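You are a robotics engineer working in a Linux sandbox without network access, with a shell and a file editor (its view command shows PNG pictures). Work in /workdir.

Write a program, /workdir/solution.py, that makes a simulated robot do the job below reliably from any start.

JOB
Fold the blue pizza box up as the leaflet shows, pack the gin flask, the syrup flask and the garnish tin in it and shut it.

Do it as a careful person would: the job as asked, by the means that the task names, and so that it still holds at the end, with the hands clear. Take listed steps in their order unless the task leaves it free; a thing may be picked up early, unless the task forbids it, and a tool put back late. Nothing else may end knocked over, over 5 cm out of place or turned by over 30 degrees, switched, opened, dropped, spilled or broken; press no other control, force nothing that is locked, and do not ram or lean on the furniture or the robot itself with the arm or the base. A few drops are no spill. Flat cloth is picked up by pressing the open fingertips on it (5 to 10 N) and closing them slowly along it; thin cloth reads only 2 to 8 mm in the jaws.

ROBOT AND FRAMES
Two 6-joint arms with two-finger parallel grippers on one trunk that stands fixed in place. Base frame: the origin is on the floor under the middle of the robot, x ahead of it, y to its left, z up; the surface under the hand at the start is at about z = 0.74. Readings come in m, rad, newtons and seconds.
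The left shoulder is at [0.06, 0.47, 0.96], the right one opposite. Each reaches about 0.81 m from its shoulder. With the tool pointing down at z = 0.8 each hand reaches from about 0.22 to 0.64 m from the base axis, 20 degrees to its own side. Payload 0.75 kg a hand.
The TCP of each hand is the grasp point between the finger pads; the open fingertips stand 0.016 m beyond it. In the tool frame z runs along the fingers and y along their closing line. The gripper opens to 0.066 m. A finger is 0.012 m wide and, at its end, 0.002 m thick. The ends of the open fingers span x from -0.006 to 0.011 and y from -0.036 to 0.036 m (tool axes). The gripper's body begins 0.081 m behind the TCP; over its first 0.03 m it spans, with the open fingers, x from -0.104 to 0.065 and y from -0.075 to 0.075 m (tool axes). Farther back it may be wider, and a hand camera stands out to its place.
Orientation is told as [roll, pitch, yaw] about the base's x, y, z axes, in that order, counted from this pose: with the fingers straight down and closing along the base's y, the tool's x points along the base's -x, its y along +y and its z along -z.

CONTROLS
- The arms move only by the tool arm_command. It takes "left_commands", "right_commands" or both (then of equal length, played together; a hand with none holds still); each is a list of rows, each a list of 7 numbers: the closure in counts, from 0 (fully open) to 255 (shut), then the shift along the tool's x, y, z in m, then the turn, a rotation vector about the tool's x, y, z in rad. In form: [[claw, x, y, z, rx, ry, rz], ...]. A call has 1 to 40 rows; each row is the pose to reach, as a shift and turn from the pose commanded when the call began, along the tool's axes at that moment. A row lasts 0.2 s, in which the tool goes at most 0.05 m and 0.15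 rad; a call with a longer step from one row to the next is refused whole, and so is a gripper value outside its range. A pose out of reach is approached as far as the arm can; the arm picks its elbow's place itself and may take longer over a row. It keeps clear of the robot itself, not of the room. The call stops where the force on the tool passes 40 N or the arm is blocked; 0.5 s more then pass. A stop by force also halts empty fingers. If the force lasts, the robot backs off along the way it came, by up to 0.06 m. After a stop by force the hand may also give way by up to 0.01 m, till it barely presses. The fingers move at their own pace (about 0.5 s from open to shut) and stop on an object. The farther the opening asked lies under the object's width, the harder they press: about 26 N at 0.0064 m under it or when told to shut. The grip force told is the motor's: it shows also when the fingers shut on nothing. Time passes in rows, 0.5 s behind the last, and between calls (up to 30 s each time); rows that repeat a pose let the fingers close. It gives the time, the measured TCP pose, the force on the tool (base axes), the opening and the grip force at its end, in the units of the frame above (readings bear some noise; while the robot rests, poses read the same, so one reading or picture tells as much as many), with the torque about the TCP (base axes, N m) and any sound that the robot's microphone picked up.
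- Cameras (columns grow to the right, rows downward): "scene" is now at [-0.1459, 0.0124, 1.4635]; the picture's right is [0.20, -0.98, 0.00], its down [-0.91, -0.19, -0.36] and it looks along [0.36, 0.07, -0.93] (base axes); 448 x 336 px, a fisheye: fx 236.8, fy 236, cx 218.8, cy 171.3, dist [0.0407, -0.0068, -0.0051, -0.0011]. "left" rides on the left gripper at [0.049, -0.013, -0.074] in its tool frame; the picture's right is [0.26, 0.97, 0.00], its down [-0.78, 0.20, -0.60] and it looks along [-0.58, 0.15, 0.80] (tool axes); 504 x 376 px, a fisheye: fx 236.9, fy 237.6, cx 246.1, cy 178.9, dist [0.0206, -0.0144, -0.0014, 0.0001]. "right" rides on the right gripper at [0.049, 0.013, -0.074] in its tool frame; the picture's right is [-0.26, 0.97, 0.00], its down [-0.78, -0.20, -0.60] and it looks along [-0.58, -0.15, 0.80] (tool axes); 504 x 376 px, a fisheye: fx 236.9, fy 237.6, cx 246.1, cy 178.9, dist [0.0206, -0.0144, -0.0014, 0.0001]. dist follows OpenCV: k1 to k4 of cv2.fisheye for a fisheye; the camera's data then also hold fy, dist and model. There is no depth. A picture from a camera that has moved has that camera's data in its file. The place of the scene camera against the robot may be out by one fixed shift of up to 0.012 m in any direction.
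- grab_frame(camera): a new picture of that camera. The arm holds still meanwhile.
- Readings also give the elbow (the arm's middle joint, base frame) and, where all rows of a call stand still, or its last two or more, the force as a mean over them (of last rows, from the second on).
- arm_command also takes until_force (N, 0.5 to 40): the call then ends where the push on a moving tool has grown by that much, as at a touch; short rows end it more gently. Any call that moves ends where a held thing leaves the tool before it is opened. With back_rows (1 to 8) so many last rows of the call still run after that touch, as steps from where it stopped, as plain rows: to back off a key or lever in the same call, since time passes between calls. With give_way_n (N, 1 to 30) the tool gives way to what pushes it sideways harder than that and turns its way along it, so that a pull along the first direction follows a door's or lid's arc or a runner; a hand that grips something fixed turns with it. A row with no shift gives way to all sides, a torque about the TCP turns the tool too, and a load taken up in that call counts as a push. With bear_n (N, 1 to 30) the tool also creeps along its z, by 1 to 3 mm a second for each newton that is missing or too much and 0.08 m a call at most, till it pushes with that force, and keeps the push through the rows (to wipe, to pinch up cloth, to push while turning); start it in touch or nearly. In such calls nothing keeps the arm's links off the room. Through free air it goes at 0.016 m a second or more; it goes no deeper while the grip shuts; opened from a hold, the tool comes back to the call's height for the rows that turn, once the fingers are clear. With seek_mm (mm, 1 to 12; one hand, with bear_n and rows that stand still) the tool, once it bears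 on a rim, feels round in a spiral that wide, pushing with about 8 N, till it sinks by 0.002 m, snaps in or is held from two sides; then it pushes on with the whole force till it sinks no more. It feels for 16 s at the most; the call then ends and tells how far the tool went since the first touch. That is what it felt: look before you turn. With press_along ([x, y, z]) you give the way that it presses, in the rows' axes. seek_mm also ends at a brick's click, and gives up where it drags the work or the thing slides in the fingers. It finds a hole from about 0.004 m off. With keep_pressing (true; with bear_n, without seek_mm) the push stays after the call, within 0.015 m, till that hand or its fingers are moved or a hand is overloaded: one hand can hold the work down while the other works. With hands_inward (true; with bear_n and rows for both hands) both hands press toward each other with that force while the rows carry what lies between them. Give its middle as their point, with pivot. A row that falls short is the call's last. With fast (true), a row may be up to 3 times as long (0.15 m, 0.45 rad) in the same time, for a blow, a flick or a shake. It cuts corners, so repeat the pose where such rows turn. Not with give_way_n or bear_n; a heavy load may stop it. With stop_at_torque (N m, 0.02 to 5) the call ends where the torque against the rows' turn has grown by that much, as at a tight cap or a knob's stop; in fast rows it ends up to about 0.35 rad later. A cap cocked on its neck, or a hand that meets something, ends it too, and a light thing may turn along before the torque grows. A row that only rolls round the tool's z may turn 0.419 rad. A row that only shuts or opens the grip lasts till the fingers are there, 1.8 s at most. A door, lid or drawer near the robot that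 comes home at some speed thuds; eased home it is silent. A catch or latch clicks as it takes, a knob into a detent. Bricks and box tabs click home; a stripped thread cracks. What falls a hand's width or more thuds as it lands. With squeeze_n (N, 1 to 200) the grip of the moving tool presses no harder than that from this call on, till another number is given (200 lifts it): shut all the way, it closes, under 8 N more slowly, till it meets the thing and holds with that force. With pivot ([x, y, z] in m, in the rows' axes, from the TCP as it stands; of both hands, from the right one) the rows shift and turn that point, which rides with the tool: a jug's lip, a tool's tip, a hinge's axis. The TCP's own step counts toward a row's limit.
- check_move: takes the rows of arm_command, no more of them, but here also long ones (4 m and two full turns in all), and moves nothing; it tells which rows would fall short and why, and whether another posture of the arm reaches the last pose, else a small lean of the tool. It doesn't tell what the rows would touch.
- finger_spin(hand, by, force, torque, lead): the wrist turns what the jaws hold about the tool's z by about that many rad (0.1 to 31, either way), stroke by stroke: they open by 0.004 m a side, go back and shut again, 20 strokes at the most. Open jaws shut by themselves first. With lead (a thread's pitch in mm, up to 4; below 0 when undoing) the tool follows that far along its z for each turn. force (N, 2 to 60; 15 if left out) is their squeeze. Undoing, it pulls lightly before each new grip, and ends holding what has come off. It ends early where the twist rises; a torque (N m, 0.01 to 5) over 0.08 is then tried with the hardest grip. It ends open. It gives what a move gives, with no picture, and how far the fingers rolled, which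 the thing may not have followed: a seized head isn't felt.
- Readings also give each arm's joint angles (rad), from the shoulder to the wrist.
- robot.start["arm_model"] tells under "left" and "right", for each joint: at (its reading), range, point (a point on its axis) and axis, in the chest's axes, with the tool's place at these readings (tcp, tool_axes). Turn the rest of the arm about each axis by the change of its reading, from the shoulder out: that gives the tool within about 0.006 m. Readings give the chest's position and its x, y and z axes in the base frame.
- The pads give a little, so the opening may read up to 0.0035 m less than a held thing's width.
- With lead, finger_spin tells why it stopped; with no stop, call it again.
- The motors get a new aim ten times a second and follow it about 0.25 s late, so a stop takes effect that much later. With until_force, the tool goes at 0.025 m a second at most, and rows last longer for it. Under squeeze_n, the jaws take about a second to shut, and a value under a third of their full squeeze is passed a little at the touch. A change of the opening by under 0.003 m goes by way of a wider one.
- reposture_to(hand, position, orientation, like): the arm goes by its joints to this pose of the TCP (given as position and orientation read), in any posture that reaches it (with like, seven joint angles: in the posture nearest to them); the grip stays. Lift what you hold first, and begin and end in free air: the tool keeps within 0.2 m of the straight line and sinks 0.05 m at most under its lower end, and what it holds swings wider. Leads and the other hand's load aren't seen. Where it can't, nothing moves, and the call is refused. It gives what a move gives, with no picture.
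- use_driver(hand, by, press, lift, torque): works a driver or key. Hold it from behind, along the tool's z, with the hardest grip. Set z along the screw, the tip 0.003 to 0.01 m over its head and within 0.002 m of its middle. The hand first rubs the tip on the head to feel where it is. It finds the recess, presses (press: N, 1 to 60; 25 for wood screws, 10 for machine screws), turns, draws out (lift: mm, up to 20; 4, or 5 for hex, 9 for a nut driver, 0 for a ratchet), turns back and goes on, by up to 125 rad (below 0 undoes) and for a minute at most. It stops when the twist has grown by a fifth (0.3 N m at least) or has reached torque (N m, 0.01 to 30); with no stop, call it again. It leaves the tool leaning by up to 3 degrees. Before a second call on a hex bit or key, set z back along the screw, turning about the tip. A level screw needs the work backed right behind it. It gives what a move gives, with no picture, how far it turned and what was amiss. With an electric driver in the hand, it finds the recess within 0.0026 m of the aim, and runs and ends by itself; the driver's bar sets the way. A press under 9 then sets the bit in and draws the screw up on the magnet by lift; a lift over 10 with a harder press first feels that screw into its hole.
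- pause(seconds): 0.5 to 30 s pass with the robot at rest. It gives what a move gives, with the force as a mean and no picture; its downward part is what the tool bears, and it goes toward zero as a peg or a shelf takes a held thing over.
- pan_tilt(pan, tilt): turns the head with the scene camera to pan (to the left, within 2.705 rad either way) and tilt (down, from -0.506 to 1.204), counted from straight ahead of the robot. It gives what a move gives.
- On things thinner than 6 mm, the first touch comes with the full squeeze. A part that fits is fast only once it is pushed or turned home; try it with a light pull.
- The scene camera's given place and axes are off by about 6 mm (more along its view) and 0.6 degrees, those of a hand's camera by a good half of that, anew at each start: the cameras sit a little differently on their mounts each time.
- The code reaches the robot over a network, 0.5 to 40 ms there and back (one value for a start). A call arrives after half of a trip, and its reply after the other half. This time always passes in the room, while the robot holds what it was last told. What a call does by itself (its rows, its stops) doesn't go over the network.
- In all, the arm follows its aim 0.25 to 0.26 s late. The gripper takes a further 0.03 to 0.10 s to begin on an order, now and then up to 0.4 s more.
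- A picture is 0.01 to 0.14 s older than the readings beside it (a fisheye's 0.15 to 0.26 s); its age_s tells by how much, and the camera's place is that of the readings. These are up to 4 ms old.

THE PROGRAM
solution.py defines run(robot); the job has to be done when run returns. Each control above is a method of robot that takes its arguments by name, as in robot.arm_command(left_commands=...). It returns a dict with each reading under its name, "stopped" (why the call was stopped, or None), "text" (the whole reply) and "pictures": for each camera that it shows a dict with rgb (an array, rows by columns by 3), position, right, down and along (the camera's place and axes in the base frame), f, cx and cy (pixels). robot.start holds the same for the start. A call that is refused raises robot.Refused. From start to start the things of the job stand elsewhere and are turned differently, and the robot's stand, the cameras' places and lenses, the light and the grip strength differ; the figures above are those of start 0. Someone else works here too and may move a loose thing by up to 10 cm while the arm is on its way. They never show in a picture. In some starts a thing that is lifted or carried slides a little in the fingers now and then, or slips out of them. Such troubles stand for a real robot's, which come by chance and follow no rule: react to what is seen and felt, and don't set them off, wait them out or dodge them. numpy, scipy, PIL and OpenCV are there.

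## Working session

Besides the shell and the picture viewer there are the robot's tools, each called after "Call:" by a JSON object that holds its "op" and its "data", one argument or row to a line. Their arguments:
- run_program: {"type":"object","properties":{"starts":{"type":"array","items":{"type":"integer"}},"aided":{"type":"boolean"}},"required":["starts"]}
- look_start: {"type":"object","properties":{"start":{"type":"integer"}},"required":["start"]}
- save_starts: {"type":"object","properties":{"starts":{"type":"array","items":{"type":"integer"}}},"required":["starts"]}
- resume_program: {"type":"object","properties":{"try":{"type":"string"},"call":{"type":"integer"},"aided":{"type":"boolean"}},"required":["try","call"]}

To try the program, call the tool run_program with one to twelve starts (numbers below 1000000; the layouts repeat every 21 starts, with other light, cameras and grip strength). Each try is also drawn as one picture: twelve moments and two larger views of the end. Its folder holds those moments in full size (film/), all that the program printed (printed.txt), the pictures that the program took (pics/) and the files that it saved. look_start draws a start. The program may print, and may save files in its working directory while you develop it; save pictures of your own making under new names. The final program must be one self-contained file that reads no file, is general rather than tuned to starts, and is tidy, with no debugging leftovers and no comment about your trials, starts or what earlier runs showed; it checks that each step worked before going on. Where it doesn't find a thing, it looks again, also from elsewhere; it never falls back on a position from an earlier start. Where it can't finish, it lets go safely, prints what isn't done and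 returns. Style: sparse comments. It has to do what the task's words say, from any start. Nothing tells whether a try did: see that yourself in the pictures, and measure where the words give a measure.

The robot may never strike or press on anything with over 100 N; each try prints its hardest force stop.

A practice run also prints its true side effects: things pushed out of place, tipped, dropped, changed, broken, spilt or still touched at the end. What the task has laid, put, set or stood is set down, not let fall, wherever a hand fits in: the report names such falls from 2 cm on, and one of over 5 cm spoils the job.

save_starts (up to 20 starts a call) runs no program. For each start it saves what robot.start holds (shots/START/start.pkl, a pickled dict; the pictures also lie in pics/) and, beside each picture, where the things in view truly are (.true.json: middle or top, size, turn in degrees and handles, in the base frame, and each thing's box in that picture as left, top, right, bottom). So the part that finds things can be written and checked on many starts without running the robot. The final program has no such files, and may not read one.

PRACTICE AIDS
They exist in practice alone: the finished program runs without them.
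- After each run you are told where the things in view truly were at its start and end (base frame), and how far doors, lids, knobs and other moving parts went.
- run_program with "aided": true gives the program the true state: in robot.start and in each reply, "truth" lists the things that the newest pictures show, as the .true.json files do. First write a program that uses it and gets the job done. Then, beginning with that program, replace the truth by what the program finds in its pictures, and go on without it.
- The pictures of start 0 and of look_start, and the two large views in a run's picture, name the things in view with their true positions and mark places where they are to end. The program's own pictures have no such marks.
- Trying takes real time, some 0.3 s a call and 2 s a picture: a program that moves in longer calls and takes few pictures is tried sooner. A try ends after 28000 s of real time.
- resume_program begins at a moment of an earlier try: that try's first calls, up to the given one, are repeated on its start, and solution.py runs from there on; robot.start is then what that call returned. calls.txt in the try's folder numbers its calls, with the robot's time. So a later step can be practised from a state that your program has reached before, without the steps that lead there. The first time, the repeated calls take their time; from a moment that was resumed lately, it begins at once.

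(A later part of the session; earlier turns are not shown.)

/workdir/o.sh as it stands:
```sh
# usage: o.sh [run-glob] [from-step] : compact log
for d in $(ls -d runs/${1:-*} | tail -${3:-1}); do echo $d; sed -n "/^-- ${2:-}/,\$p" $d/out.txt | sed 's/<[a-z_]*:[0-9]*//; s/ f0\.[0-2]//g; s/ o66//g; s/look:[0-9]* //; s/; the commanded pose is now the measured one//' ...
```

```bash
cd /workdir && sh o.sh '072_start3' 9 ; sh o.sh 072_start8
```

```text
runs/072_start3
-- 9 fold up the back wall: call 273 t 551
#274 hold:9 l[-3 93 71] o45
   see #276 88/98 odd2 local[-2 -1 -2] world[-2 0] -1 
#277 hold:11 l[-5 92 21] o45
#278 hold:12 l[-5 91 19] o8 f28.9
#279 hold:15 l[-4 91 21] o8 f29.2 box=360,-36,0,0
#280 hold:16 l[-4 91 20] o8 f28.8
#281 hold:17 l[-5 91 20] o8 f28.9
#282 fold_back:42 r[1 -385 103]
#283 fold_back:44 l[-2 93 23] o8 f29.4 box=356,-30,-1,17
#284 fold_back:45 r[11 -280 86]
#285 fold_back:46 l[-6 90 25] o8 f29.0 lid=12 box=360,-39,-1,2
#286 fold_back:47 l[-4 90 22] o9 f28.9 inner=99
#287 fold_back:48 l[-5 90 21] o9 f28.6
#288 fold_back:51 r[4 -70 197] f0.6
#290 fold_back:53 r[10 -340 195] lid=-0.6
#292 back=37
   see #292 157/164 odd3 local[8 2 -1] world[2 2] 1 back:34(37)
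   see #293 watch:97 179/234 odd3 local[0 -1 0] world[0 -1] -0 
-- 10 fold the far wing: call 293 t 593
#294 hold:15 l[-4 91 20] o8 f29.0 back=35 box=354,-35,-3,0
#295 hold:16 l[-4 91 20] o8 f29.5
#296 hold:17 l[-3 91 20] o8 f28.9
#297 fold_wing:67 r[125 -309 182] o50
#298 fold_wing:68 r[121 -296 174] o50
#299 fold_wing:68 r[119 -295 172] o50
#300 fold_wing:68 r[119 -296 176] o50
#301 fold_wing:68 r[121 -295 176] o50
   see #303 121/123 odd2 local[2 -1 3] world[2 -1] 0 
#304 fold_wing:70 r[111 -260 113] o50
#305 fold_wing:71 r[111 -259 112] o10
#306 fold_wing:73 r[85 -250 133] o9 f11.0 flap=-1.5 lid=-2.5 w+=101
#307 fold_wing:74 w+=96
#308 fold_wing:75 r[86 -248 135] o11 f2.7 w+=92 !stopped in row 2 (right hand): the held thing left the tool
#309 fold_wing:75 r[89 -248 130] o10 f3.1 back=32 lid=-0.9 w+=90 !stopped in row 3 (right hand): the held thing left the tool
#310 fold_wing:75 r[98 -247 134] o9 f2.3 back=34 w+=71 !stopped in row 7 (right hand): the held thing left the tool
#311 fold_wing:75 r[104 -247 135] o8 w+=56 box=351,-36,-3,1
#312 fold_wing:76 r[104 -247 135] o31
#313 fold_wing:77 r[109 -290 178] o31
#314 fold_wing:78 r[109 -301 209] o65
   see #316 128/127 odd2 local[0 2 0] world[3 2] -0 w+:58(56)
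-- 11 fold the near wing: call 316 t 628
#317 hold:15 l[-5 92 22] o8 f29.7 box=374,-36,10,1
#318 hold:16 l[-5 91 21] o8 f28.7
#319 hold:17 l[-5 91 21] o8 f28.6
#320 fold_wing:67 r[-117 -310 176] o50
#321 fold_wing:68 r[-114 -299 169] o50
#322 fold_wing:68 r[-112 -299 166] o50
#323 fold_wing:68 r[-114 -300 166] o50
   see #325 192/199 odd5 local[-1 0 2] world[2 0] -0 
#326 fold_wing:70 r[-106 -263 111] o50
#327 fold_wing:71 r[-106 -262 110] o9
#328 fold_wing:73 r[-81 -253 128] o9 f9.5 w-=99 flap=-7 lid=-2.7
#330 fold_wing:75 r[-85 -252 130] o11 f8.1 w-=89 flap=-2.5 !stopped in row 3 (right hand): the held thing left the tool
#331 fold_wing:75 r[-85 -253 127] o10 f2.7 w-=87 lid=-1.7 !stopped in row 3 (right hand): the held thing left the tool
#332 fold_wing:75 r[-87 -252 128] o10 f2.4 w-=84 !stopped in row 3 (right hand): the held thing left the tool
#333 fold_wing:75 r[-94 -256 126] o8 w-=57 flap=-1.5
#334 fold_wing:76 r[-94 -256 125] o30
#335 fold_wing:77 r[-103 -300 165] o30
#336 fold_wing:78 r[-105 -311 196]
   see #338 98/100 odd2 local[4 -3 2] world[2 -1] 0 s+:96(91) w-:58(57)
-- 12 fold the flap: call 338 t 663
#339 hold:15 l[-4 91 22] o8 f29.2 box=358,-36,0,1
#340 hold:16 l[-5 91 21] o8 f28.9
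#341 hold:17 l[-5 91 21] o8 f29.0
#342 fold_flap:88 r[7 -361 200]
#343 fold_flap:89 r[6 -348 191]
#344 fold_flap:89 r[3 -345 196]
#345 fold_flap:89 r[2 -345 191]
#346 fold_flap:89 r[5 -346 198]
   see #348 154/152 odd2 local[3 -2 2] world[3 0] -0 s+:96(91)
#349 fold_flap:91 r[5 -314 142]
#350 fold_flap:92 r[5 -313 142] o2 f28.1
#351 fold_flap:94 r[1 -273 141] o2 f28.9 flap=122 lid=0.2
#353 fold_flap:96 r[-2 -287 152] o2 f29.5 flap=75
#354 fold_flap:97 r[6 -289 153] o30 flap=72 lid=-0.9
#355 fold_flap:98 r[5 -275 197] o30
   see #356 watch:97 198/250 odd2 local[1 -1 0] world[1 -1] -1 s+:96(91) flap:75(72)
-- 13 set the flap: call 356 t 698
#357 hold:15 l[-5 91 23] o8 f29.4
#358 hold:16 l[-5 91 23] o8 f29.4
#359 hold:17 l[-5 91 23] o8 f28.7
#360 flatten_flap:110 r[2 -346 138]
#361 flatten_flap:111 r[3 -329 128]
#362 flatten_flap:111 r[2 -327 126]
   see #364 118/119 odd3 local[5 -3 -1] world[3 -1] 0 s+:96(91)
#365 flatten_flap:113 r[7 -289 122]
#366 flatten_flap:116 r[6 -295 125] o44 f28.8 flap=76 lid=-2.4
#367 flatten_flap:117 r[6 -269 103] o43 f26.5 back=90 e--=90 flap=110 lid=-74 box=363,-30,0,1
#368 flatten_flap:119 r[5 -267 99] o43 f25.9 flap=117 lid=-77
#370 flatten_flap:122 r[4 -266 91] back=59 e--=88 flap=72 lid=-38 box=359,-34,0,1
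#371 flatten_flap:123 r[7 -349 146] back=36 lid=-44
   see #373 NO MATCH
   see #373 NO MATCH
-- 14 pack the garnish tin: call 373 t 732
#374 release:22 l[-5 90 23] o30
#375 release:23 l[-5 88 82] o30
#377 carry:54 l[-32 330 87]
   items #379 spot:36 gar[-2 -5 0]
   item gar[-2 -6 0]
#380 carry:58 l[-42 329 44]
#381 carry:58 l[-41 334 41]
#382 carry:59 l[-52 341 10]
#383 carry:60 l[-52 341 9] o46 f29.2
#384 carry:63 l[-51 339 51] o46 f29.2 gar=309,308,52,0,53
#385 carry:64 l[-6 -32 79] o46 f29.3 gar=355,-65,-172,4,78
   see #387 97/106 odd5 local[-3 -2 2] world[0 -2] -0 lid:-0(-45) flap:104(72) UNSURE
#388 set_down:82 l[-7 -44 44] o46 f28.9 gar=353,-77,-174,3,43
#389 set_down:82 l[-8 -45 43] o46 f28.8
#390 set_down:82 l[-4 -44 48] o46 f29.2 gar=356,-78,-174,2,46
#391 set_down:82 l[-6 -46 48] o46 f28.4
#392 set_down:83 l[-4 -59 18] o46 f28.8 gar=356,-92,-174,2,16
#393 set_down:84 l[-5 -59 18] o54
#394 set_down:85 l[-10 -27 94]
   items #396 spot:36 gar[-1 -7 0]
   item gar[-3 -9 0]
-- 15 pack the gin flask: call 396 t 766
#397 carry:54 l[-51 189 92]
   items #399 spot:36 gin[-4 -3 -5]
   item gin[-4 -4 -3]
#400 carry:58 l[-58 186 47]
#401 carry:58 l[-58 188 43]
#402 carry:59 l[-60 195 9]
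#403 carry:60 l[-60 195 8] o39 f29.2
#404 carry:63 l[-59 196 48] o39 f29.2 gin=299,174,24,0,51
#405 carry:64 l[31 39 83] o39 f28.7 gin=392,-5,-178,4,82
   see #407 48/47 odd2 local[-1 -3 1] world[-1 -2] -1 lid:-0(-45) flap:104(72) UNSURE
#408 set_down:82 l[29 32 46] o39 f28.8 gin=389,-11,-180,2,46
#409 set_down:82 l[29 25 48] o39 f29.0 gin=389,-18,180,2,48
#410 set_down:82 l[25 30 41] o39 f29.3 gin=386,-14,-180,2,41
#411 set_down:82 l[30 28 50] o39 f29.0 gin=391,-16,-180,2,50
#412 set_down:83 l[31 20 15] o39 f29.2 gin=392,-24,-179,2,15
#413 set_down:84 l[32 20 15] o46
#414 set_down:85 l[34 38 99]
   items #416 spot:36 gin[-4 -6 -1] gar[-7 -7 0]
   item gin[-3 -6 -3]
-- 16 pack the syrup flask: call 416 t 798
#417 carry:54 l[113 265 95]
   items #419 spot:36 syr[0 -8 -3]
   item syr[-1 -6 -1]
#420 carry:58 l[112 258 49]
#421 carry:58 l[107 258 42]
#422 carry:59 l[106 258 8]
#423 carry:60 l[106 257 8] o39 f28.9
#424 carry:63 l[106 257 47] o39 f28.5 syr=467,217,-167,1,50
#425 carry:64 l[-33 24 85] o39 f29.0 syr=330,-15,-179,1,88
   see #427 92/109 odd1 local[-3 -3 0] world[-2 -3] -1 lid:-0(-45) flap:104(72) UNSURE
#428 set_down:82 l[-36 22 44] o39 f28.9 syr=326,-17,180,1,47
#429 set_down:82 l[-36 21 43] o39 f28.9
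#430 set_down:82 l[-35 22 42] o39 f29.1
#431 set_down:82 l[-34 23 46] o39 f28.4
#432 set_down:83 l[-35 24 12] o39 f28.7 syr=327,-15,179,1,15
#433 set_down:84 l[-35 25 10] o46
#434 set_down:85 l[-33 22 100]
   items #436 spot:36 syr[-5 -9 0] gin[-1 -9 -1] gar[-4 -13 0]
   item syr[-5 -8 -1]
-- 17 shut the lid: call 436 t 826
#437 shut:152 l[28 149 89]
#438 shut:153 l[28 123 59]
#439 shut:153 l[23 121 49]
   see #441 141/170 odd4 local[6 2 0] world[1 0] -1 lid:-0(-45) flap:104(72) UNSURE
#442 shut:155 l[31 107 35] box=359,-40,-1,0 gin=392,-29,-180,0,14 syr=327,-20,179,0,14 gar=356,-98,-174,0,15
#443 shut:156 l[31 107 35]
#444 shut:159 r[61 -346 92]
#445 shut:161 r[60 -246 83]
#446 shut:163 r[61 -23 147]
#448 shut:165 l[28 147 89]
#449 shut:168 l[-65 17 216]
#450 shut:169 l[-65 -44 214]
   see #452 186/222 odd17 local[2 -3 -8] world[2 1] -0 s-:86(91) front:84(90) back:30(36) lid:0(-45) flap:104(72)
   FAILED shut:172 the lid did not come over
#453 let_go:122 r[83 -61 170]
#454 let_go:122 l[-73 -37 262]
   see #457 watch:97 204/253 odd5 local[0 -1 0] world[0 -1] -1 s+:97(91) s-:86(91) inner:104(99) back:26(36) lid:-4(-45) flap:109(72)
   items #458 survey:106 gin[2 0 0] syr[-2 -1 1] gar[-1 -1 0]
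#459 shut:152 l[27 147 79]
#460 shut:153 l[26 122 49]
#461 shut:153 l[27 123 48]
#462 shut:153 l[30 125 50]
#463 shut:153 l[24 123 49]
   see #465 143/167 odd3 local[4 2 0] world[2 1] -0 s-:86(91) inner:104(99) back:25(36) lid:-5(-45) flap:109(72)
#466 shut:155 l[29 107 37] box=359,-45,-2,0 gin=393,-35,180,0,14 syr=327,-24,178,0,14 gar=355,-103,-175,0,15
#467 shut:156 l[27 107 37]
   FAILED shut:159 the right hand cannot reach [ 0.4 -0.4  0.8]
#468 let_go:122 l[24 144 68]
   see #470 watch:97 232/249 odd12 local[0 -2 0] world[0 -2] -0 s+:97(91) s-:85(91) inner:106(99) back:19(36) lid:-10(-45) flap:104(72)
   items #471 survey:106 gin[1 2 0] syr[-2 1 2] gar[0 1 0]
GAVE UP shut the lid tries
END front=90 s-=91 s+=91 top=80 back=36 e-+=90 inner=99 e++=90 e--=88 e+-=87 w-=57 flap=72 lid=-45 w+=56
runs/072_start8
-- 0 find the blank: call 0 t 0
#8 find_things:146 r[-27 -61 134]
   see #10 find_things:147 121/121 odd4 local[1 1 -1] world[-1 3] 4 
   see #13 watch:97 143/144 odd3 local[-1 3 0] world[-1 3] -0 
   items #14 survey:106 gin[0 5 1] syr[-4 9 -2] gar[-7 6 0]
-- 1 lay the blank ready: call 14 t 16
#15 carry:54 l[-53 400 88]
   items #17 spot:36 syr[-1 -6 -2] gin[-6 2 -9]
   item syr[-1 -6 0]
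#18 carry:58 l[-45 384 44]
#19 carry:58 l[-47 385 43]
#20 carry:59 l[-49 387 8]
#21 carry:60 l[-49 387 6] o39 f33.3
#22 carry:63 l[-51 389 41] o39 f33.3 syr=476,101,1,1,45
#23 carry:64 l[-78 432 41] o39 f32.8 syr=447,143,58,2,46
#24 set_down:82 l[-76 432 40] o39 f32.9
#25 set_down:82 l[-76 430 40] o39 f32.8 syr=449,140,58,2,44
#26 set_down:82 l[-74 428 45] o39 f32.9 syr=450,137,58,2,48
#27 set_down:82 l[-76 427 45] o39 f33.3
#28 set_down:83 l[-82 431 7] o39 f33.4 syr=443,142,58,2,12
#29 set_down:84 l[-81 430 5] o46
#30 set_down:85 l[-77 428 96]
   items #32 spot:36 syr[-1 -7 2]
   item syr[-1 -7 1]
#33 carry:54 l[-33 308 73]
   items #35 spot:36 gin[15 -16 1]
   item gin[6 -9 1]
#36 carry:58 l[0 279 41]
#37 carry:58 l[1 280 36]
#38 carry:59 l[21 272 10]
#39 carry:60 l[22 271 10] o39 f32.7
#40 carry:63 l[20 275 38] o39 f33.2 gin=510,-24,50,1,39
#41 carry:64 l[-2 456 41] o39 f32.8 gin=523,159,28,2,43
#42 set_down:82 l[-1 454 36] o39 f32.8 gin=524,156,28,2,39
#43 set_down:82 l[0 451 37] o39 f33.1
#44 set_down:83 l[14 434 9] o39 f33.0 gin=535,135,28,2,12
#45 set_down:84 l[14 434 9] o47
#46 set_down:85 l[-20 475 73]
   items #48 spot:36 gin[12 -9 2] syr[23 -25 -178]
   item gin[5 -1 2]
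#49 carry:54 l[-209 243 89]
   items #51 spot:36 gar[-1 -9 0]
   item gar[-2 -7 0]
#52 carry:58 l[-196 224 44]
#53 carry:58 l[-197 222 43]
#54 carry:58 l[-197 227 41]
#55 carry:58 l[-197 228 40]
#56 carry:59 l[-192 223 11]
#57 carry:60 l[-191 222 10] o46 f33.4
#58 carry:63 l[-192 223 46] o46 f33.1 gar=309,-48,-178,1,48
#59 carry:64 l[-259 399 54] o46 f32.6 gar=273,138,151,1,56
#60 set_down:82 l[-259 400 48] o46 f33.3 gar=273,139,151,1,50
#61 set_down:82 l[-258 399 43] o46 f33.9 gar=273,138,151,1,45
#62 set_down:83 l[-259 394 10] o46 f33.4 gar=272,133,151,1,12
#63 set_down:84 l[-260 394 7] o54
#64 set_down:85 l[-260 407 92]
   items #66 spot:36 gar[-1 -7 0]
   item gar[0 -7 0]
   see #70 120/120 odd9 local[0 -1 1] world[-3 2] 1 
#76 drag:57 r[-90 -153 3] box=446,-256,-16,0
#77 drag:60 r[-89 -152 37]
   see #79 watch:97 71/146 odd7 local[-13 32 0] world[0 45] 9 
   see #82 91/112 odd12 local[13 37 0] world[-7 43] 7 
#88 drag:57 r[-14 -193 4] box=416,-211,-23,0
#89 drag:60 r[-15 -191 35]
   see #91 watch:97 146/155 odd3 local[-4 3 0] world[-3 4] 0 
GAVE UP lay the blank ready tries
END s-=0 e-+=0 front=0 top=-0 e--=0 back=-0 inner=0 s+=0 e++=0 e+-=0 w-=0 lid=0 flap=0 w+=0
```

```bash
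cd /workdir && ls runs/072_start12 runs/072_start12/film; sh o.sh '072_start12' 8
```

```text
runs/072_start12:
calls.txt
cp_0.pkl
cp_1.pkl
cp_10.pkl
cp_11.pkl
cp_12.pkl
cp_13.pkl
cp_14.pkl
cp_15.pkl
cp_16.pkl
cp_17.pkl
cp_2.pkl
cp_3.pkl
cp_4.pkl
cp_5.pkl
cp_6.pkl
cp_7.pkl
cp_8.pkl
cp_9.pkl
film
film.png
log.pkl
out.txt
pics
printed.txt
solution.py

runs/072_start12/film:
00_0s.png
01_31s.png
02_79s.png
03_136s.png
04_212s.png
05_340s.png
06_468s.png
07_522s.png
08_656s.png
09_779s.png
10_937s.png
11_1054s.png
runs/072_start12
-- 8 click the tabs home: call 341 t 658
-- 9 fold up the back wall: call 341 t 658
#342 hold:9 l[-1 97 61] o45
   see #344 126/127 odd1 local[0 -4 1] world[0 -3] 1 front:95(90)
#345 hold:11 l[1 95 16] o45
#346 hold:12 l[2 85 15] o8 f33.1 box=364,-98,4,0
#347 hold:15 l[2 85 16] o8 f33.0 box=357,-22,-1,0
#348 hold:16 l[2 85 16] o8 f33.5
#349 hold:17 l[1 84 16] o8 f33.1
#350 fold_back:42 r[7 -391 107]
#351 fold_back:44 l[0 86 17] o8 f32.5 inner=101 box=358,-16,0,17
#352 fold_back:45 r[1 -288 92]
#353 fold_back:46 l[2 85 20] o8 f32.8 inner=99 top=82 lid=12 box=361,-27,0,1
#354 fold_back:47 l[2 85 17] o8 f33.0
#355 fold_back:48 l[3 84 17] o9 f32.2
#356 fold_back:51 r[10 -84 212] f0.3 box=358,-27,-1,1
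#357 fold_back:52 lid=9
#358 fold_back:53 r[5 -350 199] back=35
#360 lid=-0.7
   see #360 115/116 odd14 local[-6 5 -5] world[-3 -2] 0 back:33(35)
   see #361 watch:97 184/231 odd3 local[3 -1 0] world[3 -1] 0 
-- 10 fold the far wing: call 361 t 700
#362 hold:15 l[2 85 16] o8 f32.9 box=352,-22,-4,0
#363 hold:16 l[2 85 15] o8 f33.4
#364 hold:17 l[2 85 15] o8 f32.5 back=33
#365 fold_wing:67 r[127 -325 179] o50
#366 fold_wing:68 r[126 -311 173] o50
#367 fold_wing:68 r[129 -309 169] o50
#368 fold_wing:68 r[130 -309 169] o50
#369 fold_wing:68 r[127 -309 167] o50
   see #371 104/110 odd13 local[-3 -2 -3] world[-2 -9] 1 
#372 fold_wing:70 r[100 -263 109] o50
#373 fold_wing:71 r[100 -263 109] o10
#374 fold_wing:73 r[77 -251 132] o10 f6.7 lid=-4 flap=-11 w+=96
#376 fold_wing:75 r[89 -253 127] o9 f2.3 lid=-2.6 flap=-1.5 w+=66 !stopped in row 9 (right hand): the held thing left the tool
#377 fold_wing:75 r[88 -256 115] o8 w+=55
#378 fold_wing:76 r[88 -255 115] o30
#379 fold_wing:77 r[100 -297 161] o30
#380 fold_wing:78 r[102 -307 192]
   see #382 127/128 odd7 local[-6 2 -3] world[-5 -3] 0 w+:57(55)
-- 11 fold the near wing: call 382 t 733
#383 hold:15 l[0 85 19] o8 f32.7 box=375,-24,9,1
#384 hold:16 l[0 85 17] o8 f32.8
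#385 hold:17 l[-1 85 17] o8 f33.2
#386 fold_wing:67 r[-116 -324 170] o50
#387 fold_wing:68 r[-113 -311 162] o50
#388 fold_wing:68 r[-111 -312 167] o50
   see #390 167/170 odd14 local[-8 5 -1] world[-2 -3] -0 s+:97(90)
#391 fold_wing:70 r[-120 -260 102] o50
#392 fold_wing:71 r[-121 -259 102] o10
#393 fold_wing:73 r[-89 -255 118] o9 f3.3 lid=-1.0 w-=100 flap=-6 box=374,-20,8,1
#395 fold_wing:75 r[-107 -250 120] o8 w-=56 flap=-1.5
#396 fold_wing:76 r[-107 -250 120] o30
#397 fold_wing:77 r[-113 -294 161] o30
#398 fold_wing:78 r[-114 -304 192]
   see #400 107/107 odd6 local[-7 1 -2] world[-4 -1] -0 s+:96(90) w-:57(56)
-- 12 fold the flap: call 400 t 766
#401 hold:15 l[3 85 16] o8 f32.8 box=359,-22,0,0
#402 hold:16 l[2 85 16] o8 f33.3
#403 hold:17 l[2 85 16] o8 f33.0
#404 fold_flap:88 r[1 -374 199]
#405 fold_flap:89 r[2 -362 190]
#406 fold_flap:89 r[1 -362 188]
#407 fold_flap:89 r[0 -362 189]
   see #409 115/117 odd10 local[-16 -5 -1] world[-4 -9] -1 
#410 fold_flap:91 r[-20 -319 139]
#411 fold_flap:92 r[-15 -319 138] o2 f32.5 flap=0.9
#412 fold_flap:94 r[-6 -273 132] o2 f33.3 inner=97 back=25 lid=-0.0 flap=127 box=351,-28,-1,2
#414 fold_flap:96 r[-2 -291 150] o2 f33.2 flap=79
#415 fold_flap:97 r[-3 -291 150] o30 flap=76 box=354,-25,-2,1
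#416 fold_flap:98 r[-3 -277 192] o30
   see #417 watch:97 201/245 odd5 local[5 -1 0] world[5 -1] -0 inner:104(97) back:31(26) flap:74(76)
-- 13 set the flap: call 417 t 801
#418 hold:15 l[2 85 19] o8 f33.3 lid=-1.0
#419 hold:16 l[3 85 18] o8 f32.9
#420 hold:17 l[3 84 18] o8 f33.1
#421 flatten_flap:110 r[10 -362 131]
#422 flatten_flap:111 r[9 -346 120]
   see #424 137/149 odd7 local[4 -3 -1] world[3 -7] 1 inner:104(97)
#425 flatten_flap:113 r[1 -293 115]
#426 flatten_flap:116 r[1 -300 116] o34
#427 flatten_flap:117 r[1 -257 96] o34 f2.9 back=35 lid=-6 flap=131 box=357,-23,-2,1
#428 flatten_flap:119 r[2 -256 92] o12 f2.7 back=30 flap=166 box=354,-25,-2,2 !stopped in row 6 (right hand): the held thing left the tool
#429 flatten_flap:119 r[2 -256 90] o8 f17.4 flap=172
#430 flatten_flap:120 inner=99 flap=166
#431 flatten_flap:122 r[-1 -261 85] back=32 flap=103
#432 flatten_flap:123 r[3 -350 132]
   see #434 155/159 odd9 local[-12 -3 -1] world[-2 -4] -1 flap:104(103) UNSURE
-- 14 pack the garnish tin: call 434 t 837
#435 release:22 l[2 85 18] o30
#436 release:23 l[3 84 79] o30
#438 carry:54 l[65 192 77]
   items #440 spot:36 syr[-10 -3 0] gar[0 -6 0]
   item gar[0 -5 0]
#441 carry:58 l[78 168 36]
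#442 carry:58 l[84 168 43]
#443 carry:58 l[81 170 42]
#444 carry:59 l[88 161 7]
#445 carry:60 l[88 160 7] o46 f33.3
#446 carry:63 l[87 161 47] o46 f32.0 gar=448,140,21,0,52
#447 carry:64 l[-12 -30 79] o46 f32.9 gar=347,-48,5,1,85
   see #449 70/92 odd2 local[-2 -7 -1] world[-2 -5] -0 inner:104(98) flap:104(103) UNSURE
#450 set_down:82 l[-5 -46 42] o46 f32.7 gar=354,-65,6,2,48
#451 set_down:82 l[-7 -52 45] o46 f33.5 gar=352,-70,5,1,51
#452 set_down:82 l[-9 -50 40] o46 f33.1 gar=350,-68,5,1,46
#453 set_down:82 l[-6 -49 43] o46 f33.0 gar=354,-67,5,1,49
#454 set_down:83 l[1 -58 9] o46 f32.4 gar=361,-77,5,1,16
#455 set_down:84 l[3 -60 11] o54
#456 set_down:85 l[-13 -32 91]
   items #458 spot:36 gar[2 -13 0]
   item gar[0 -11 0]
-- 15 pack the gin flask: call 458 t 869
#459 carry:54 l[-4 238 88]
   items #461 spot:36 gin[4 -5 6]
   item gin[4 -2 -1]
#462 carry:58 l[1 239 44]
#463 carry:58 l[6 236 44]
#464 carry:58 l[2 238 42]
#465 carry:59 l[1 241 8]
#466 carry:60 l[1 242 7] o40 f32.8 gin=357,231,14,0,11
#467 carry:63 l[2 240 49] o40 f32.7 gin=358,229,13,1,52
#468 carry:64 l[28 33 85] o40 f32.8 gin=384,2,178,6,90
   see #470 52/52 odd4 local[1 -5 -4] world[-1 -5] 1 inner:104(98) flap:104(103) UNSURE
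#471 set_down:82 l[33 28 40] o40 f32.8 gin=390,-3,-179,5,45
#472 set_down:82 l[32 28 37] o40 f33.1 gin=390,-3,-179,5,41
#473 set_down:82 l[31 28 41] o40 f32.4 gin=389,-3,-180,5,45
#474 set_down:82 l[34 28 43] o40 f33.4
#475 set_down:83 l[37 21 11] o40 f33.3 gin=394,-10,-179,4,16
#476 set_down:84 l[37 20 11] o46 gin=394,-10,-179,0,14
#477 set_down:85 l[34 36 96]
   items #479 spot:36 gin[3 -5 -1] gar[8 -4 0]
   item gin[3 -5 4]
-- 16 pack the syrup flask: call 479 t 898
#480 carry:54 l[218 167 84]
   items #482 spot:36 syr[11 -12 0]
   item syr[4 -11 1]
#483 carry:58 l[239 145 47]
#484 carry:58 l[238 144 42]
#485 carry:58 l[233 147 36]
#486 carry:58 l[238 146 40]
#487 carry:59 l[255 143 11]
#488 carry:60 l[255 143 11] o39 f32.7
#489 carry:63 l[255 145 44] o39 f32.9 syr=596,128,80,0,45
#490 carry:64 l[131 231 44] o40 syr=492,213,16,0,12
#491 set_down:82 l[134 230 42] o0 f23.4 !stopped in row 1 (left hand): the held thing left the tool
#492 set_down:82 l[137 232 42] o0 f23.7
#493 set_down:82 l[133 235 38] o0 f23.4
#494 set_down:82 l[135 232 40] o0 f23.6
#495 set_down:83 l[150 214 22] o0 f23.9 syr=502,205,16,0,11
#496 set_down:84 l[150 213 23] o46
#497 set_down:85 l[122 253 84] syr=494,210,12,0,11
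   items #499 spot:36 syr[-1 0 -2]
   item syr[-7 6 1]
#500 carry:54 l[134 235 89]
   items #502 spot:36 syr[5 0 -2] gar[35 395 0]
   item syr[5 -1 2]
#503 carry:58 l[146 228 44]
#504 carry:58 l[141 225 41]
#505 carry:58 l[142 230 43]
#506 carry:58 l[143 227 43]
#507 carry:59 l[142 226 9]
#508 carry:60 l[141 226 8] o40 f33.0 syr=499,210,12,0,11
#509 carry:63 l[143 225 47] o40 f33.2 syr=500,209,12,0,50
#510 carry:64 l[-15 32 80] o40 f32.2 syr=344,4,-169,6,84
#511 carry:64 l[-31 20 84] o40 f33.1 syr=326,-7,177,6,87
   see #513 95/114 odd2 local[0 -6 0] world[0 -6] 1 inner:104(98) flap:104(103) UNSURE
#514 set_down:82 l[-29 20 43] o40 f32.9 syr=328,-7,179,5,47
#515 set_down:82 l[-31 20 42] o40 f32.8
#516 set_down:82 l[-29 20 46] o40 f32.8
#517 set_down:83 l[-27 21 12] o40 f32.5 syr=330,-7,180,5,16
#518 set_down:84 l[-28 23 8] o46 syr=330,-7,180,0,14
#519 set_down:85 l[-29 18 100]
   items #521 spot:36 syr[4 -8 0] gin[6 -5 -1] gar[8 -7 0]
   item syr[2 -7 3]
-- 17 shut the lid: call 521 t 966
#522 shut:152 l[27 145 91]
#523 shut:153 l[31 118 60]
#524 shut:153 l[22 120 49]
   see #526 187/188 odd13 local[-12 -3 -7] world[-4 -5] 1 inner:106(98) flap:104(103) UNSURE
#527 shut:155 l[13 102 27] box=355,-29,-1,0 gin=394,-13,-179,0,14 syr=330,-10,179,0,14 gar=362,-80,5,0,15
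#528 shut:156 l[13 102 28] f0.5
#529 shut:159 r[57 -352 80]
#530 shut:161 r[56 -252 69]
#531 shut:163 r[52 -26 142] back=90 e+-=90 lid=36
#533 shut:165 l[10 140 84]
#534 shut:168 l[-72 13 215]
#535 shut:169 l[-70 -47 215]
   see #537 160/163 odd5 local[-4 -8 -1] world[-4 -3] 2 inner:106(98) back:89(90) lid:40(37)
#538 shut:174 l[-65 -41 148]
#539 shut:174 l[-66 -44 151]
#540 shut:174 l[-64 -44 155]
#541 shut:174 l[-62 -44 154]
#542 shut:175 l[-61 -44 133] f0.5 lid=40
#543 shut:181 l[-46 -47 135] f0.8 r[38 -24 140] w-=64
#544 shut:182 l[-23 -49 136] f1.5 r[13 -30 144] lid=38 w-=114 w+=112 box=357,-26,-1,0 gin=395,-10,-178,0,14 syr=331,-7,180,0,14
#545 shut:183 l[-22 -31 118] f1.7 r[12 -9 121] f0.3 back=86 lid=58 w-=118 w+=114
#546 shut:184 l[-37 -27 117] r[41 -8 121] back=90 lid=55 w-=88 w+=88 box=353,-26,-1,0 gin=392,-9,-178,0,14 syr=328,-7,180,0,14
#547 shut:185 l[-41 -30 195]
#548 shut:187 l[-40 160 136]
   see #550 198/200 odd3 local[-2 -6 -3] world[0 -6] 2 s-:95(90) inner:106(98) back:90(90) lid:56(55) w+:90(88) w-:88(88)
#551 shut:189 r[42 15 65] lid=82
#552 shut:190 r[42 18 47] f0.5 lid=92
#554 shut:192 r[42 19 129]
   see #556 197/195 odd3 local[-4 -7 -1] world[1 -7] 2 inner:106(98) back:94(90) lid:86(92)
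-- DONE t 1054
END front=90 inner=98 top=81 s+=90 s-=90 e++=90 e-+=90 back=90 e+-=90 e--=86 lid=92 w-=88 flap=102 w+=88
```

View /workdir/runs/072_start12/film.png

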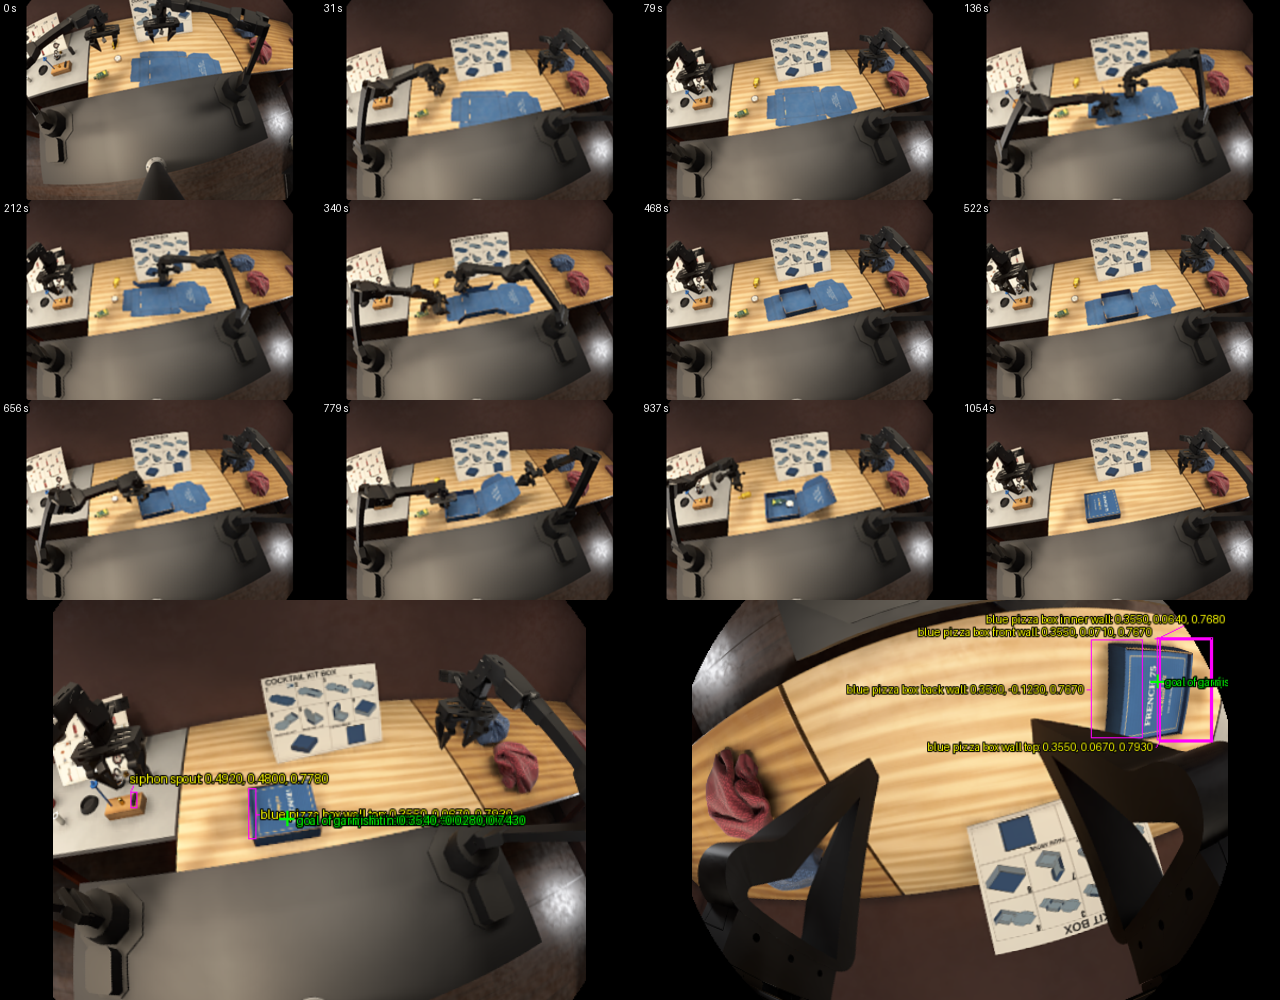

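```bash
cd /workdir && sh o.sh '072_start17' | grep -Ev 'set_down:82|carry:58|hold:1[567]|fold_wing:68|fold_flap:89' | head -330 | cut -c1-150 | sed -n '1,175p'
```

```text
runs/072_start17
-- 0 find the blank: call 0 t 0
#8 find_things:146 r[9 -57 134]
   see #10 find_things:147 151/156 odd1 local[1 -2 -1] world[1 -1] -0 
   see #13 watch:97 128/149 odd0 local[2 -1 0] world[2 -1] -0 
   items #14 survey:106 gin[2 -2 -1] syr[2 -1 4] gar[2 -1 0]
-- 1 lay the blank ready: call 14 t 17
#15 carry:54 l[106 273 88]
   items #17 spot:36 gin[8 4 -1] gar[5 5 0]
   item gin[5 5 0]
#22 carry:59 l[110 278 9]
#23 carry:60 l[110 278 8] o39 f33.0
#24 carry:63 l[110 278 46] o39 f33.4 gin=339,-16,-109,0,49
#25 carry:64 l[219 394 49] o39 f32.8 gin=379,137,-120,1,51
#30 set_down:83 l[222 394 10] o39 f32.7 gin=381,138,-119,1,11
#31 set_down:84 l[221 394 10] o46
#32 set_down:85 l[222 390 98]
   items #34 spot:36 gin[4 3 -1] syr[-10 5 4] gar[-7 5 0]
   item gin[2 4 -1]
#35 carry:54 l[229 264 90]
   items #37 spot:36 syr[5 5 4] gar[2 5 0]
   item gar[1 6 0]
#42 carry:59 l[236 256 15]
#43 carry:60 l[236 254 14] o46 f32.9
#44 carry:63 l[235 257 51] o46 f33.2 gar=447,32,-33,0,50
#45 carry:64 l[303 378 53] o46 f33.1 gar=450,171,-33,1,50
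#50 set_down:83 l[307 371 15] o46 f32.8 gar=456,167,-33,0,12
#51 set_down:84 l[307 371 15] o54
#52 set_down:85 l[303 389 95]
   items #54 spot:36 syr[-4 5 -6] gin[4 3 -1] gar[0 4 0]
   item gar[-1 5 0]
   see #58 90/89 odd1 local[1 -2 1] world[1 -2] -0 
   see #66 118/175 odd4 local[4 4 -5] world[2 1] -1 
#72 drag:57 l[64 196 4] r[-45 -203 3] box=368,-175,4,0
#73 drag:60 r[-41 -201 36]
#74 drag:60 l[69 201 29] box=369,-171,4,0
   see #77 watch:97 157/160 odd5 local[3 -2 0] world[2 -2] -0 
   see #80 126/127 odd1 local[-2 -2 1] world[1 -2] -0 
   see #88 116/117 odd3 local[4 4 -4] world[1 1] -1 
#94 drag:57 l[3 183 2] r[-16 -235 4] box=364,-149,-2,0
#95 drag:60 r[-15 -232 34]
#96 drag:60 l[5 187 27]
   see #99 watch:97 162/164 odd5 local[2 -1 0] world[2 -1] 0 
-- 2 fold up the far side: call 99 t 145
#100 fold_side:160 r[111 -80 80]
   see #103 113/130 odd4 local[4 7 -7] world[3 2] -0 
#109 scoop:129 r[152 -17 29] o60
#110 scoop:130 r[149 -19 9] o60
#111 scoop:130 r[153 -15 13] o60
#112 scoop:130 r[149 -17 8] o60
#113 scoop:130 r[152 -15 15] o60
   see #115 110/111 odd2 local[0 -6 -3] world[1 0] -1 
#116 scoop:134 r[150 -28 0] o60 f0.5
#117 scoop:137 r[142 -27 -1] o61 f3.3
#118 scoop:138 r[143 -27 1] o61 f2.9
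#119 scoop:139 r[150 -27 -1] o60
#120 scoop:137 r[142 -26 -1] o61 f4.4
#121 scoop:138 r[142 -26 1] o61 f2.6 s+=1.3
#122 scoop:139 r[150 -28 -1] o60
#123 scoop:140 r[142 -27 0] o61 f3.5
#124 scoop:143 r[142 -27 3] o61 f3.5 s+=5
#125 scoop:143 r[141 -27 6] o61 f4.0 s+=8
#126 scoop:143 r[141 -27 11] o62 f4.8 s+=14
#127 scoop:143 r[140 -25 13] o62 f4.8 box=359,-149,-3,0
#128 scoop:143 r[137 -24 22] o61 f3.9 s+=27
#129 scoop:143 r[132 -24 30] o61 f3.6 s+=38
#130 scoop:149 r[117 -24 43] o61 f2.2 s+=62
#131 fold_side:179 r[117 -44 41] o28 f1.7 s+=82
#132 fold_side:182 r[67 -46 31] o28 f2.0 s+=132
   see #134 78/77 odd2 local[0 1 -1] world[4 1] 0 s+:131(132) e++:-28(0) e+-:-28(0)
#135 fold_side:192 r[63 -46 27] o29 f3.4 e+-=-10 s+=140 e++=-10
#136 fold_side:192 r[61 -46 24] o28 f1.3 e+-=-23 s+=145 e++=-23
#137 fold_side:192 r[60 -46 22] o28 f1.5 e+-=-34 s+=149 e++=-34
#138 fold_side:192 r[57 -46 15] o28 f0.4 e+-=-72 s+=159 e++=-72
#139 fold_side:194 r[57 -45 15] o28 f1.1
#141 fold_side:196 r[103 -45 37] o28 e+-=-41 s+=95 e++=-41
#142 fold_side:197 r[103 -45 82] o28
#143 fold_side:198 l[-37 6 20] box=357,-144,-3,0
#145 fold_side:200 r[91 -23 95]
   see #147 169/173 odd4 local[-5 1 0] world[0 -2] 0 s+:90(94) e++:-28(-41)
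-- 3 crease the near side: call 147 t 232
   see #149 watch:97 175/177 odd3 local[2 -1 0] world[2 -1] 0 
   items #150 survey:106 syr[2 -1 4] gin[1 0 -1] gar[0 -2 0]
#151 take_wall:69 r[95 -49 78] o40
   see #153 121/124 odd1 local[-1 -3 -1] world[0 -2] 0 
#154 take_wall:71 r[91 -54 27] o40
#155 take_wall:72 r[92 -53 25] o2 f33.2 s+=91
#156 slide:79 r[92 -56 26] o2 f33.0 box=415,-113,-7,1
   see #159 123/123 odd4 local[2 6 -4] world[0 1] -1 
#163 press:27 l[-105 24 1] o4 f0.8
#165 crack:108 r[61 -53 146] o2 f33.0 back=14 s+=72 s-=42 front=1.3 box=391,-112,-9,42
#167 crack:110 r[84 -54 84] o2 f33.1 back=4 s+=81 s-=19 box=410,-114,-9,19
#168 crack:111 l[-94 24 68] o4 back=0.5 s+=83 box=406,-111,-8,16
#170 crack:113 r[93 -54 28] o2 f33.1 s+=89 box=413,-112,-8,1
#171 crack:117 r[93 -54 28] o30
#172 crack:118 r[93 -55 76] o30
#173 crack:119 r[-111 -20 74] w-=1.4
#174 crack:119 r[-116 -22 74]
   see #176 114/114 odd2 local[3 -5 -3] world[3 -4] 0 s-:17(18)
-- 4 fold up the near side: call 176 t 293
#177 fold_side:160 r[-105 -81 86]
   see #180 104/132 odd3 local[3 3 -3] world[3 0] -0 
#186 fold_side:169 r[-144 -23 39] o60
   see #188 104/109 odd2 local[3 -4 -3] world[3 -2] 0 
#189 fold_side:172 r[-133 -26 4] o60 f1.7
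#190 fold_side:173 r[-98 -24 41] o60 f1.5 s-=80
#191 fold_side:179 r[-101 -44 43] o29 f1.7 s-=98
#192 fold_side:182 r[-56 -45 29] o30 f4.9 e--=-10 s-=141 front=0.2 e-+=-10 box=416,-110,-6,0
#193 e--=-22 s-=145 e-+=-22
   see #194 72/80 odd3 local[2 -5 -1] world[1 -5] -1 s-:143(145) e-+:-28(-22) e--:-28(-22)
#195 fold_side:192 r[-52 -45 23] o29 f2.5 e--=-45 s-=151 e-+=-45
#196 fold_side:192 r[-50 -45 18] o29 f3.2 e--=-71 s-=159 e-+=-71
#197 fold_side:194 r[-49 -45 18] o29 f3.3
#199 fold_side:196 r[-95 -49 37] o28 e--=-41 s-=144 e-+=-41
#200 fold_side:197 r[-95 -48 84] o28
#201 fold_side:198 l[13 16 21] s-=95 box=412,-107,-6,0
#203 fold_side:200 r[-76 -24 94]
   see #205 198/200 odd6 local[5 -2 -4] world[5 -6] -1 s-:93(95) e--:-28(-41)
-- 5 turn the ears in: call 205 t 352
#206 take_wall:69 r[88 -51 78] o40
#207 take_wall:69 r[100 -57 75] o40
   see #209 122/122 odd4 local[0 -1 -1] world[3 -3] -1 
#210 take_wall:71 r[94 -54 25] o40
#211 take_wall:72 r[93 -54 24] o2 f33.2
#212 slide:79 r[92 -55 24] o2 f33.4 box=359,-122,1,0
#213 bring:88 r[92 -55 24] o30
#214 bring:89 r[93 -54 76] o30
   see #217 153/152 odd4 local[2 4 -4] world[0 1] -1 
#223 fold_ears:219 r[104 122 71] o50
   see #225 137/177 odd2 local[-1 -1 -4] world[-2 1] -0 
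#226 fold_ears:221 r[108 115 31] o50
#227 fold_ears:222 r[106 115 30] o2 f33.6 e++=-30
#228 fold_ears:224 r[71 72 30] o2 f33.0 s+=92 e++=131 box=360,-125,0,0
#229 fold_ears:224 r[76 67 31] o2 f32.9 s+=90 e++=142
#230 fold_ears:225 front=-2.8 inner=1.5
#231 fold_ears:226 r[67 89 32] o2 f32.7 front=-1.4 e++=90
#232 fold_ears:227 r[67 89 31] o20 inner=0.4 e++=85
#233 fold_ears:228 r[63 91 82]
   see #235 130/144 odd2 local[2 -5 0] world[0 -1] -1 e++:84(85)
#236 fold_ears:219 r[-102 120 71] o50
   see #238 140/148 odd6 local[5 -3 -6] world[2 -3] -1 
#239 fold_ears:221 r[-98 114 30] o50
#240 fold_ears:222 r[-100 114 28] o2 f32.7 s-=92 e-+=-30
#241 fold_ears:224 r[-66 70 29] o2 f33.1 back=-0.6 s-=89 e-+=130 box=365,-124,2,0
#242 fold_ears:224 r[-72 64 29] o2 f33.1 e-+=145
#243 fold_ears:225 front=-2.8 inner=1.8
#244 fold_ears:226 r[-60 88 30] o2 f33.3 e-+=90 top=1.1
#245 fold_ears:227 r[-60 88 30] o20 front=-1.2 e-+=87 inner=0.4
#246 fold_ears:228 r[-59 91 82]
   see #248 255/259 odd6 local[4 -5 -2] world[-1 -5] -1 e-+:87(87)
#249 fold_ears:219 r[100 -127 71] o50
   see #251 142/158 odd2 local[1 -2 -1] world[1 -3] -1 
#252 fold_ears:221 r[109 -122 38] o50
#253 fold_ears:222 r[109 -123 36] o2 f32.4 e+-=-31
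#254 fold_ears:224 r[67 -77 36] o2 f33.1 e+-=130 front=0.1 top=0.1 box=369,-123,3,0
#255 fold_ears:224 r[74 -71 37] o2 f33.1 e+-=146
#257 fold_ears:226 r[60 -97 36] o2 f33.2 e+-=90
#258 fold_ears:227 r[60 -97 36] o20 e+-=87
#259 fold_ears:228 r[62 -97 88]
   see #261 108/105 odd2 local[0 -4 0] world[0 -3] -1 e+-:87(87)
#262 fold_ears:219 r[-102 -121 74] o50
   see #264 50/64 odd1 local[1 -3 2] world[1 -3] -1 
#265 fold_ears:221 r[-102 -122 41] o50
#266 fold_ears:222 r[-103 -122 39] o2 f33.1 e--=-29
#267 fold_ears:224 r[-70 -80 39] o2 f32.5 e--=130 box=372,-122,4,0
#268 fold_ears:224 r[-74 -75 39] o2 f33.2 e--=145
#270 fold_ears:226 r[-63 -97 39] o2 f32.6 e--=90
#271 fold_ears:227 r[-63 -97 39] o20 e--=87
#272 fold_ears:228 r[-61 -94 93]
   see #274 241/245 odd4 local[3 -3 0] world[1 -4] -1 e--:87(87)
#275 fold_ears:230 l[0 183 31]
-- 6 crease the front wall: call 275 t 534
   see #278 watch:97 179/180 odd1 local[4 -1 0] world[4 -1] -0 
   items #279 survey:106 syr[2 -1 4] gin[1 0 -1] gar[0 -2 0]
#280 take_wall:69 r[94 -58 77] o40
```

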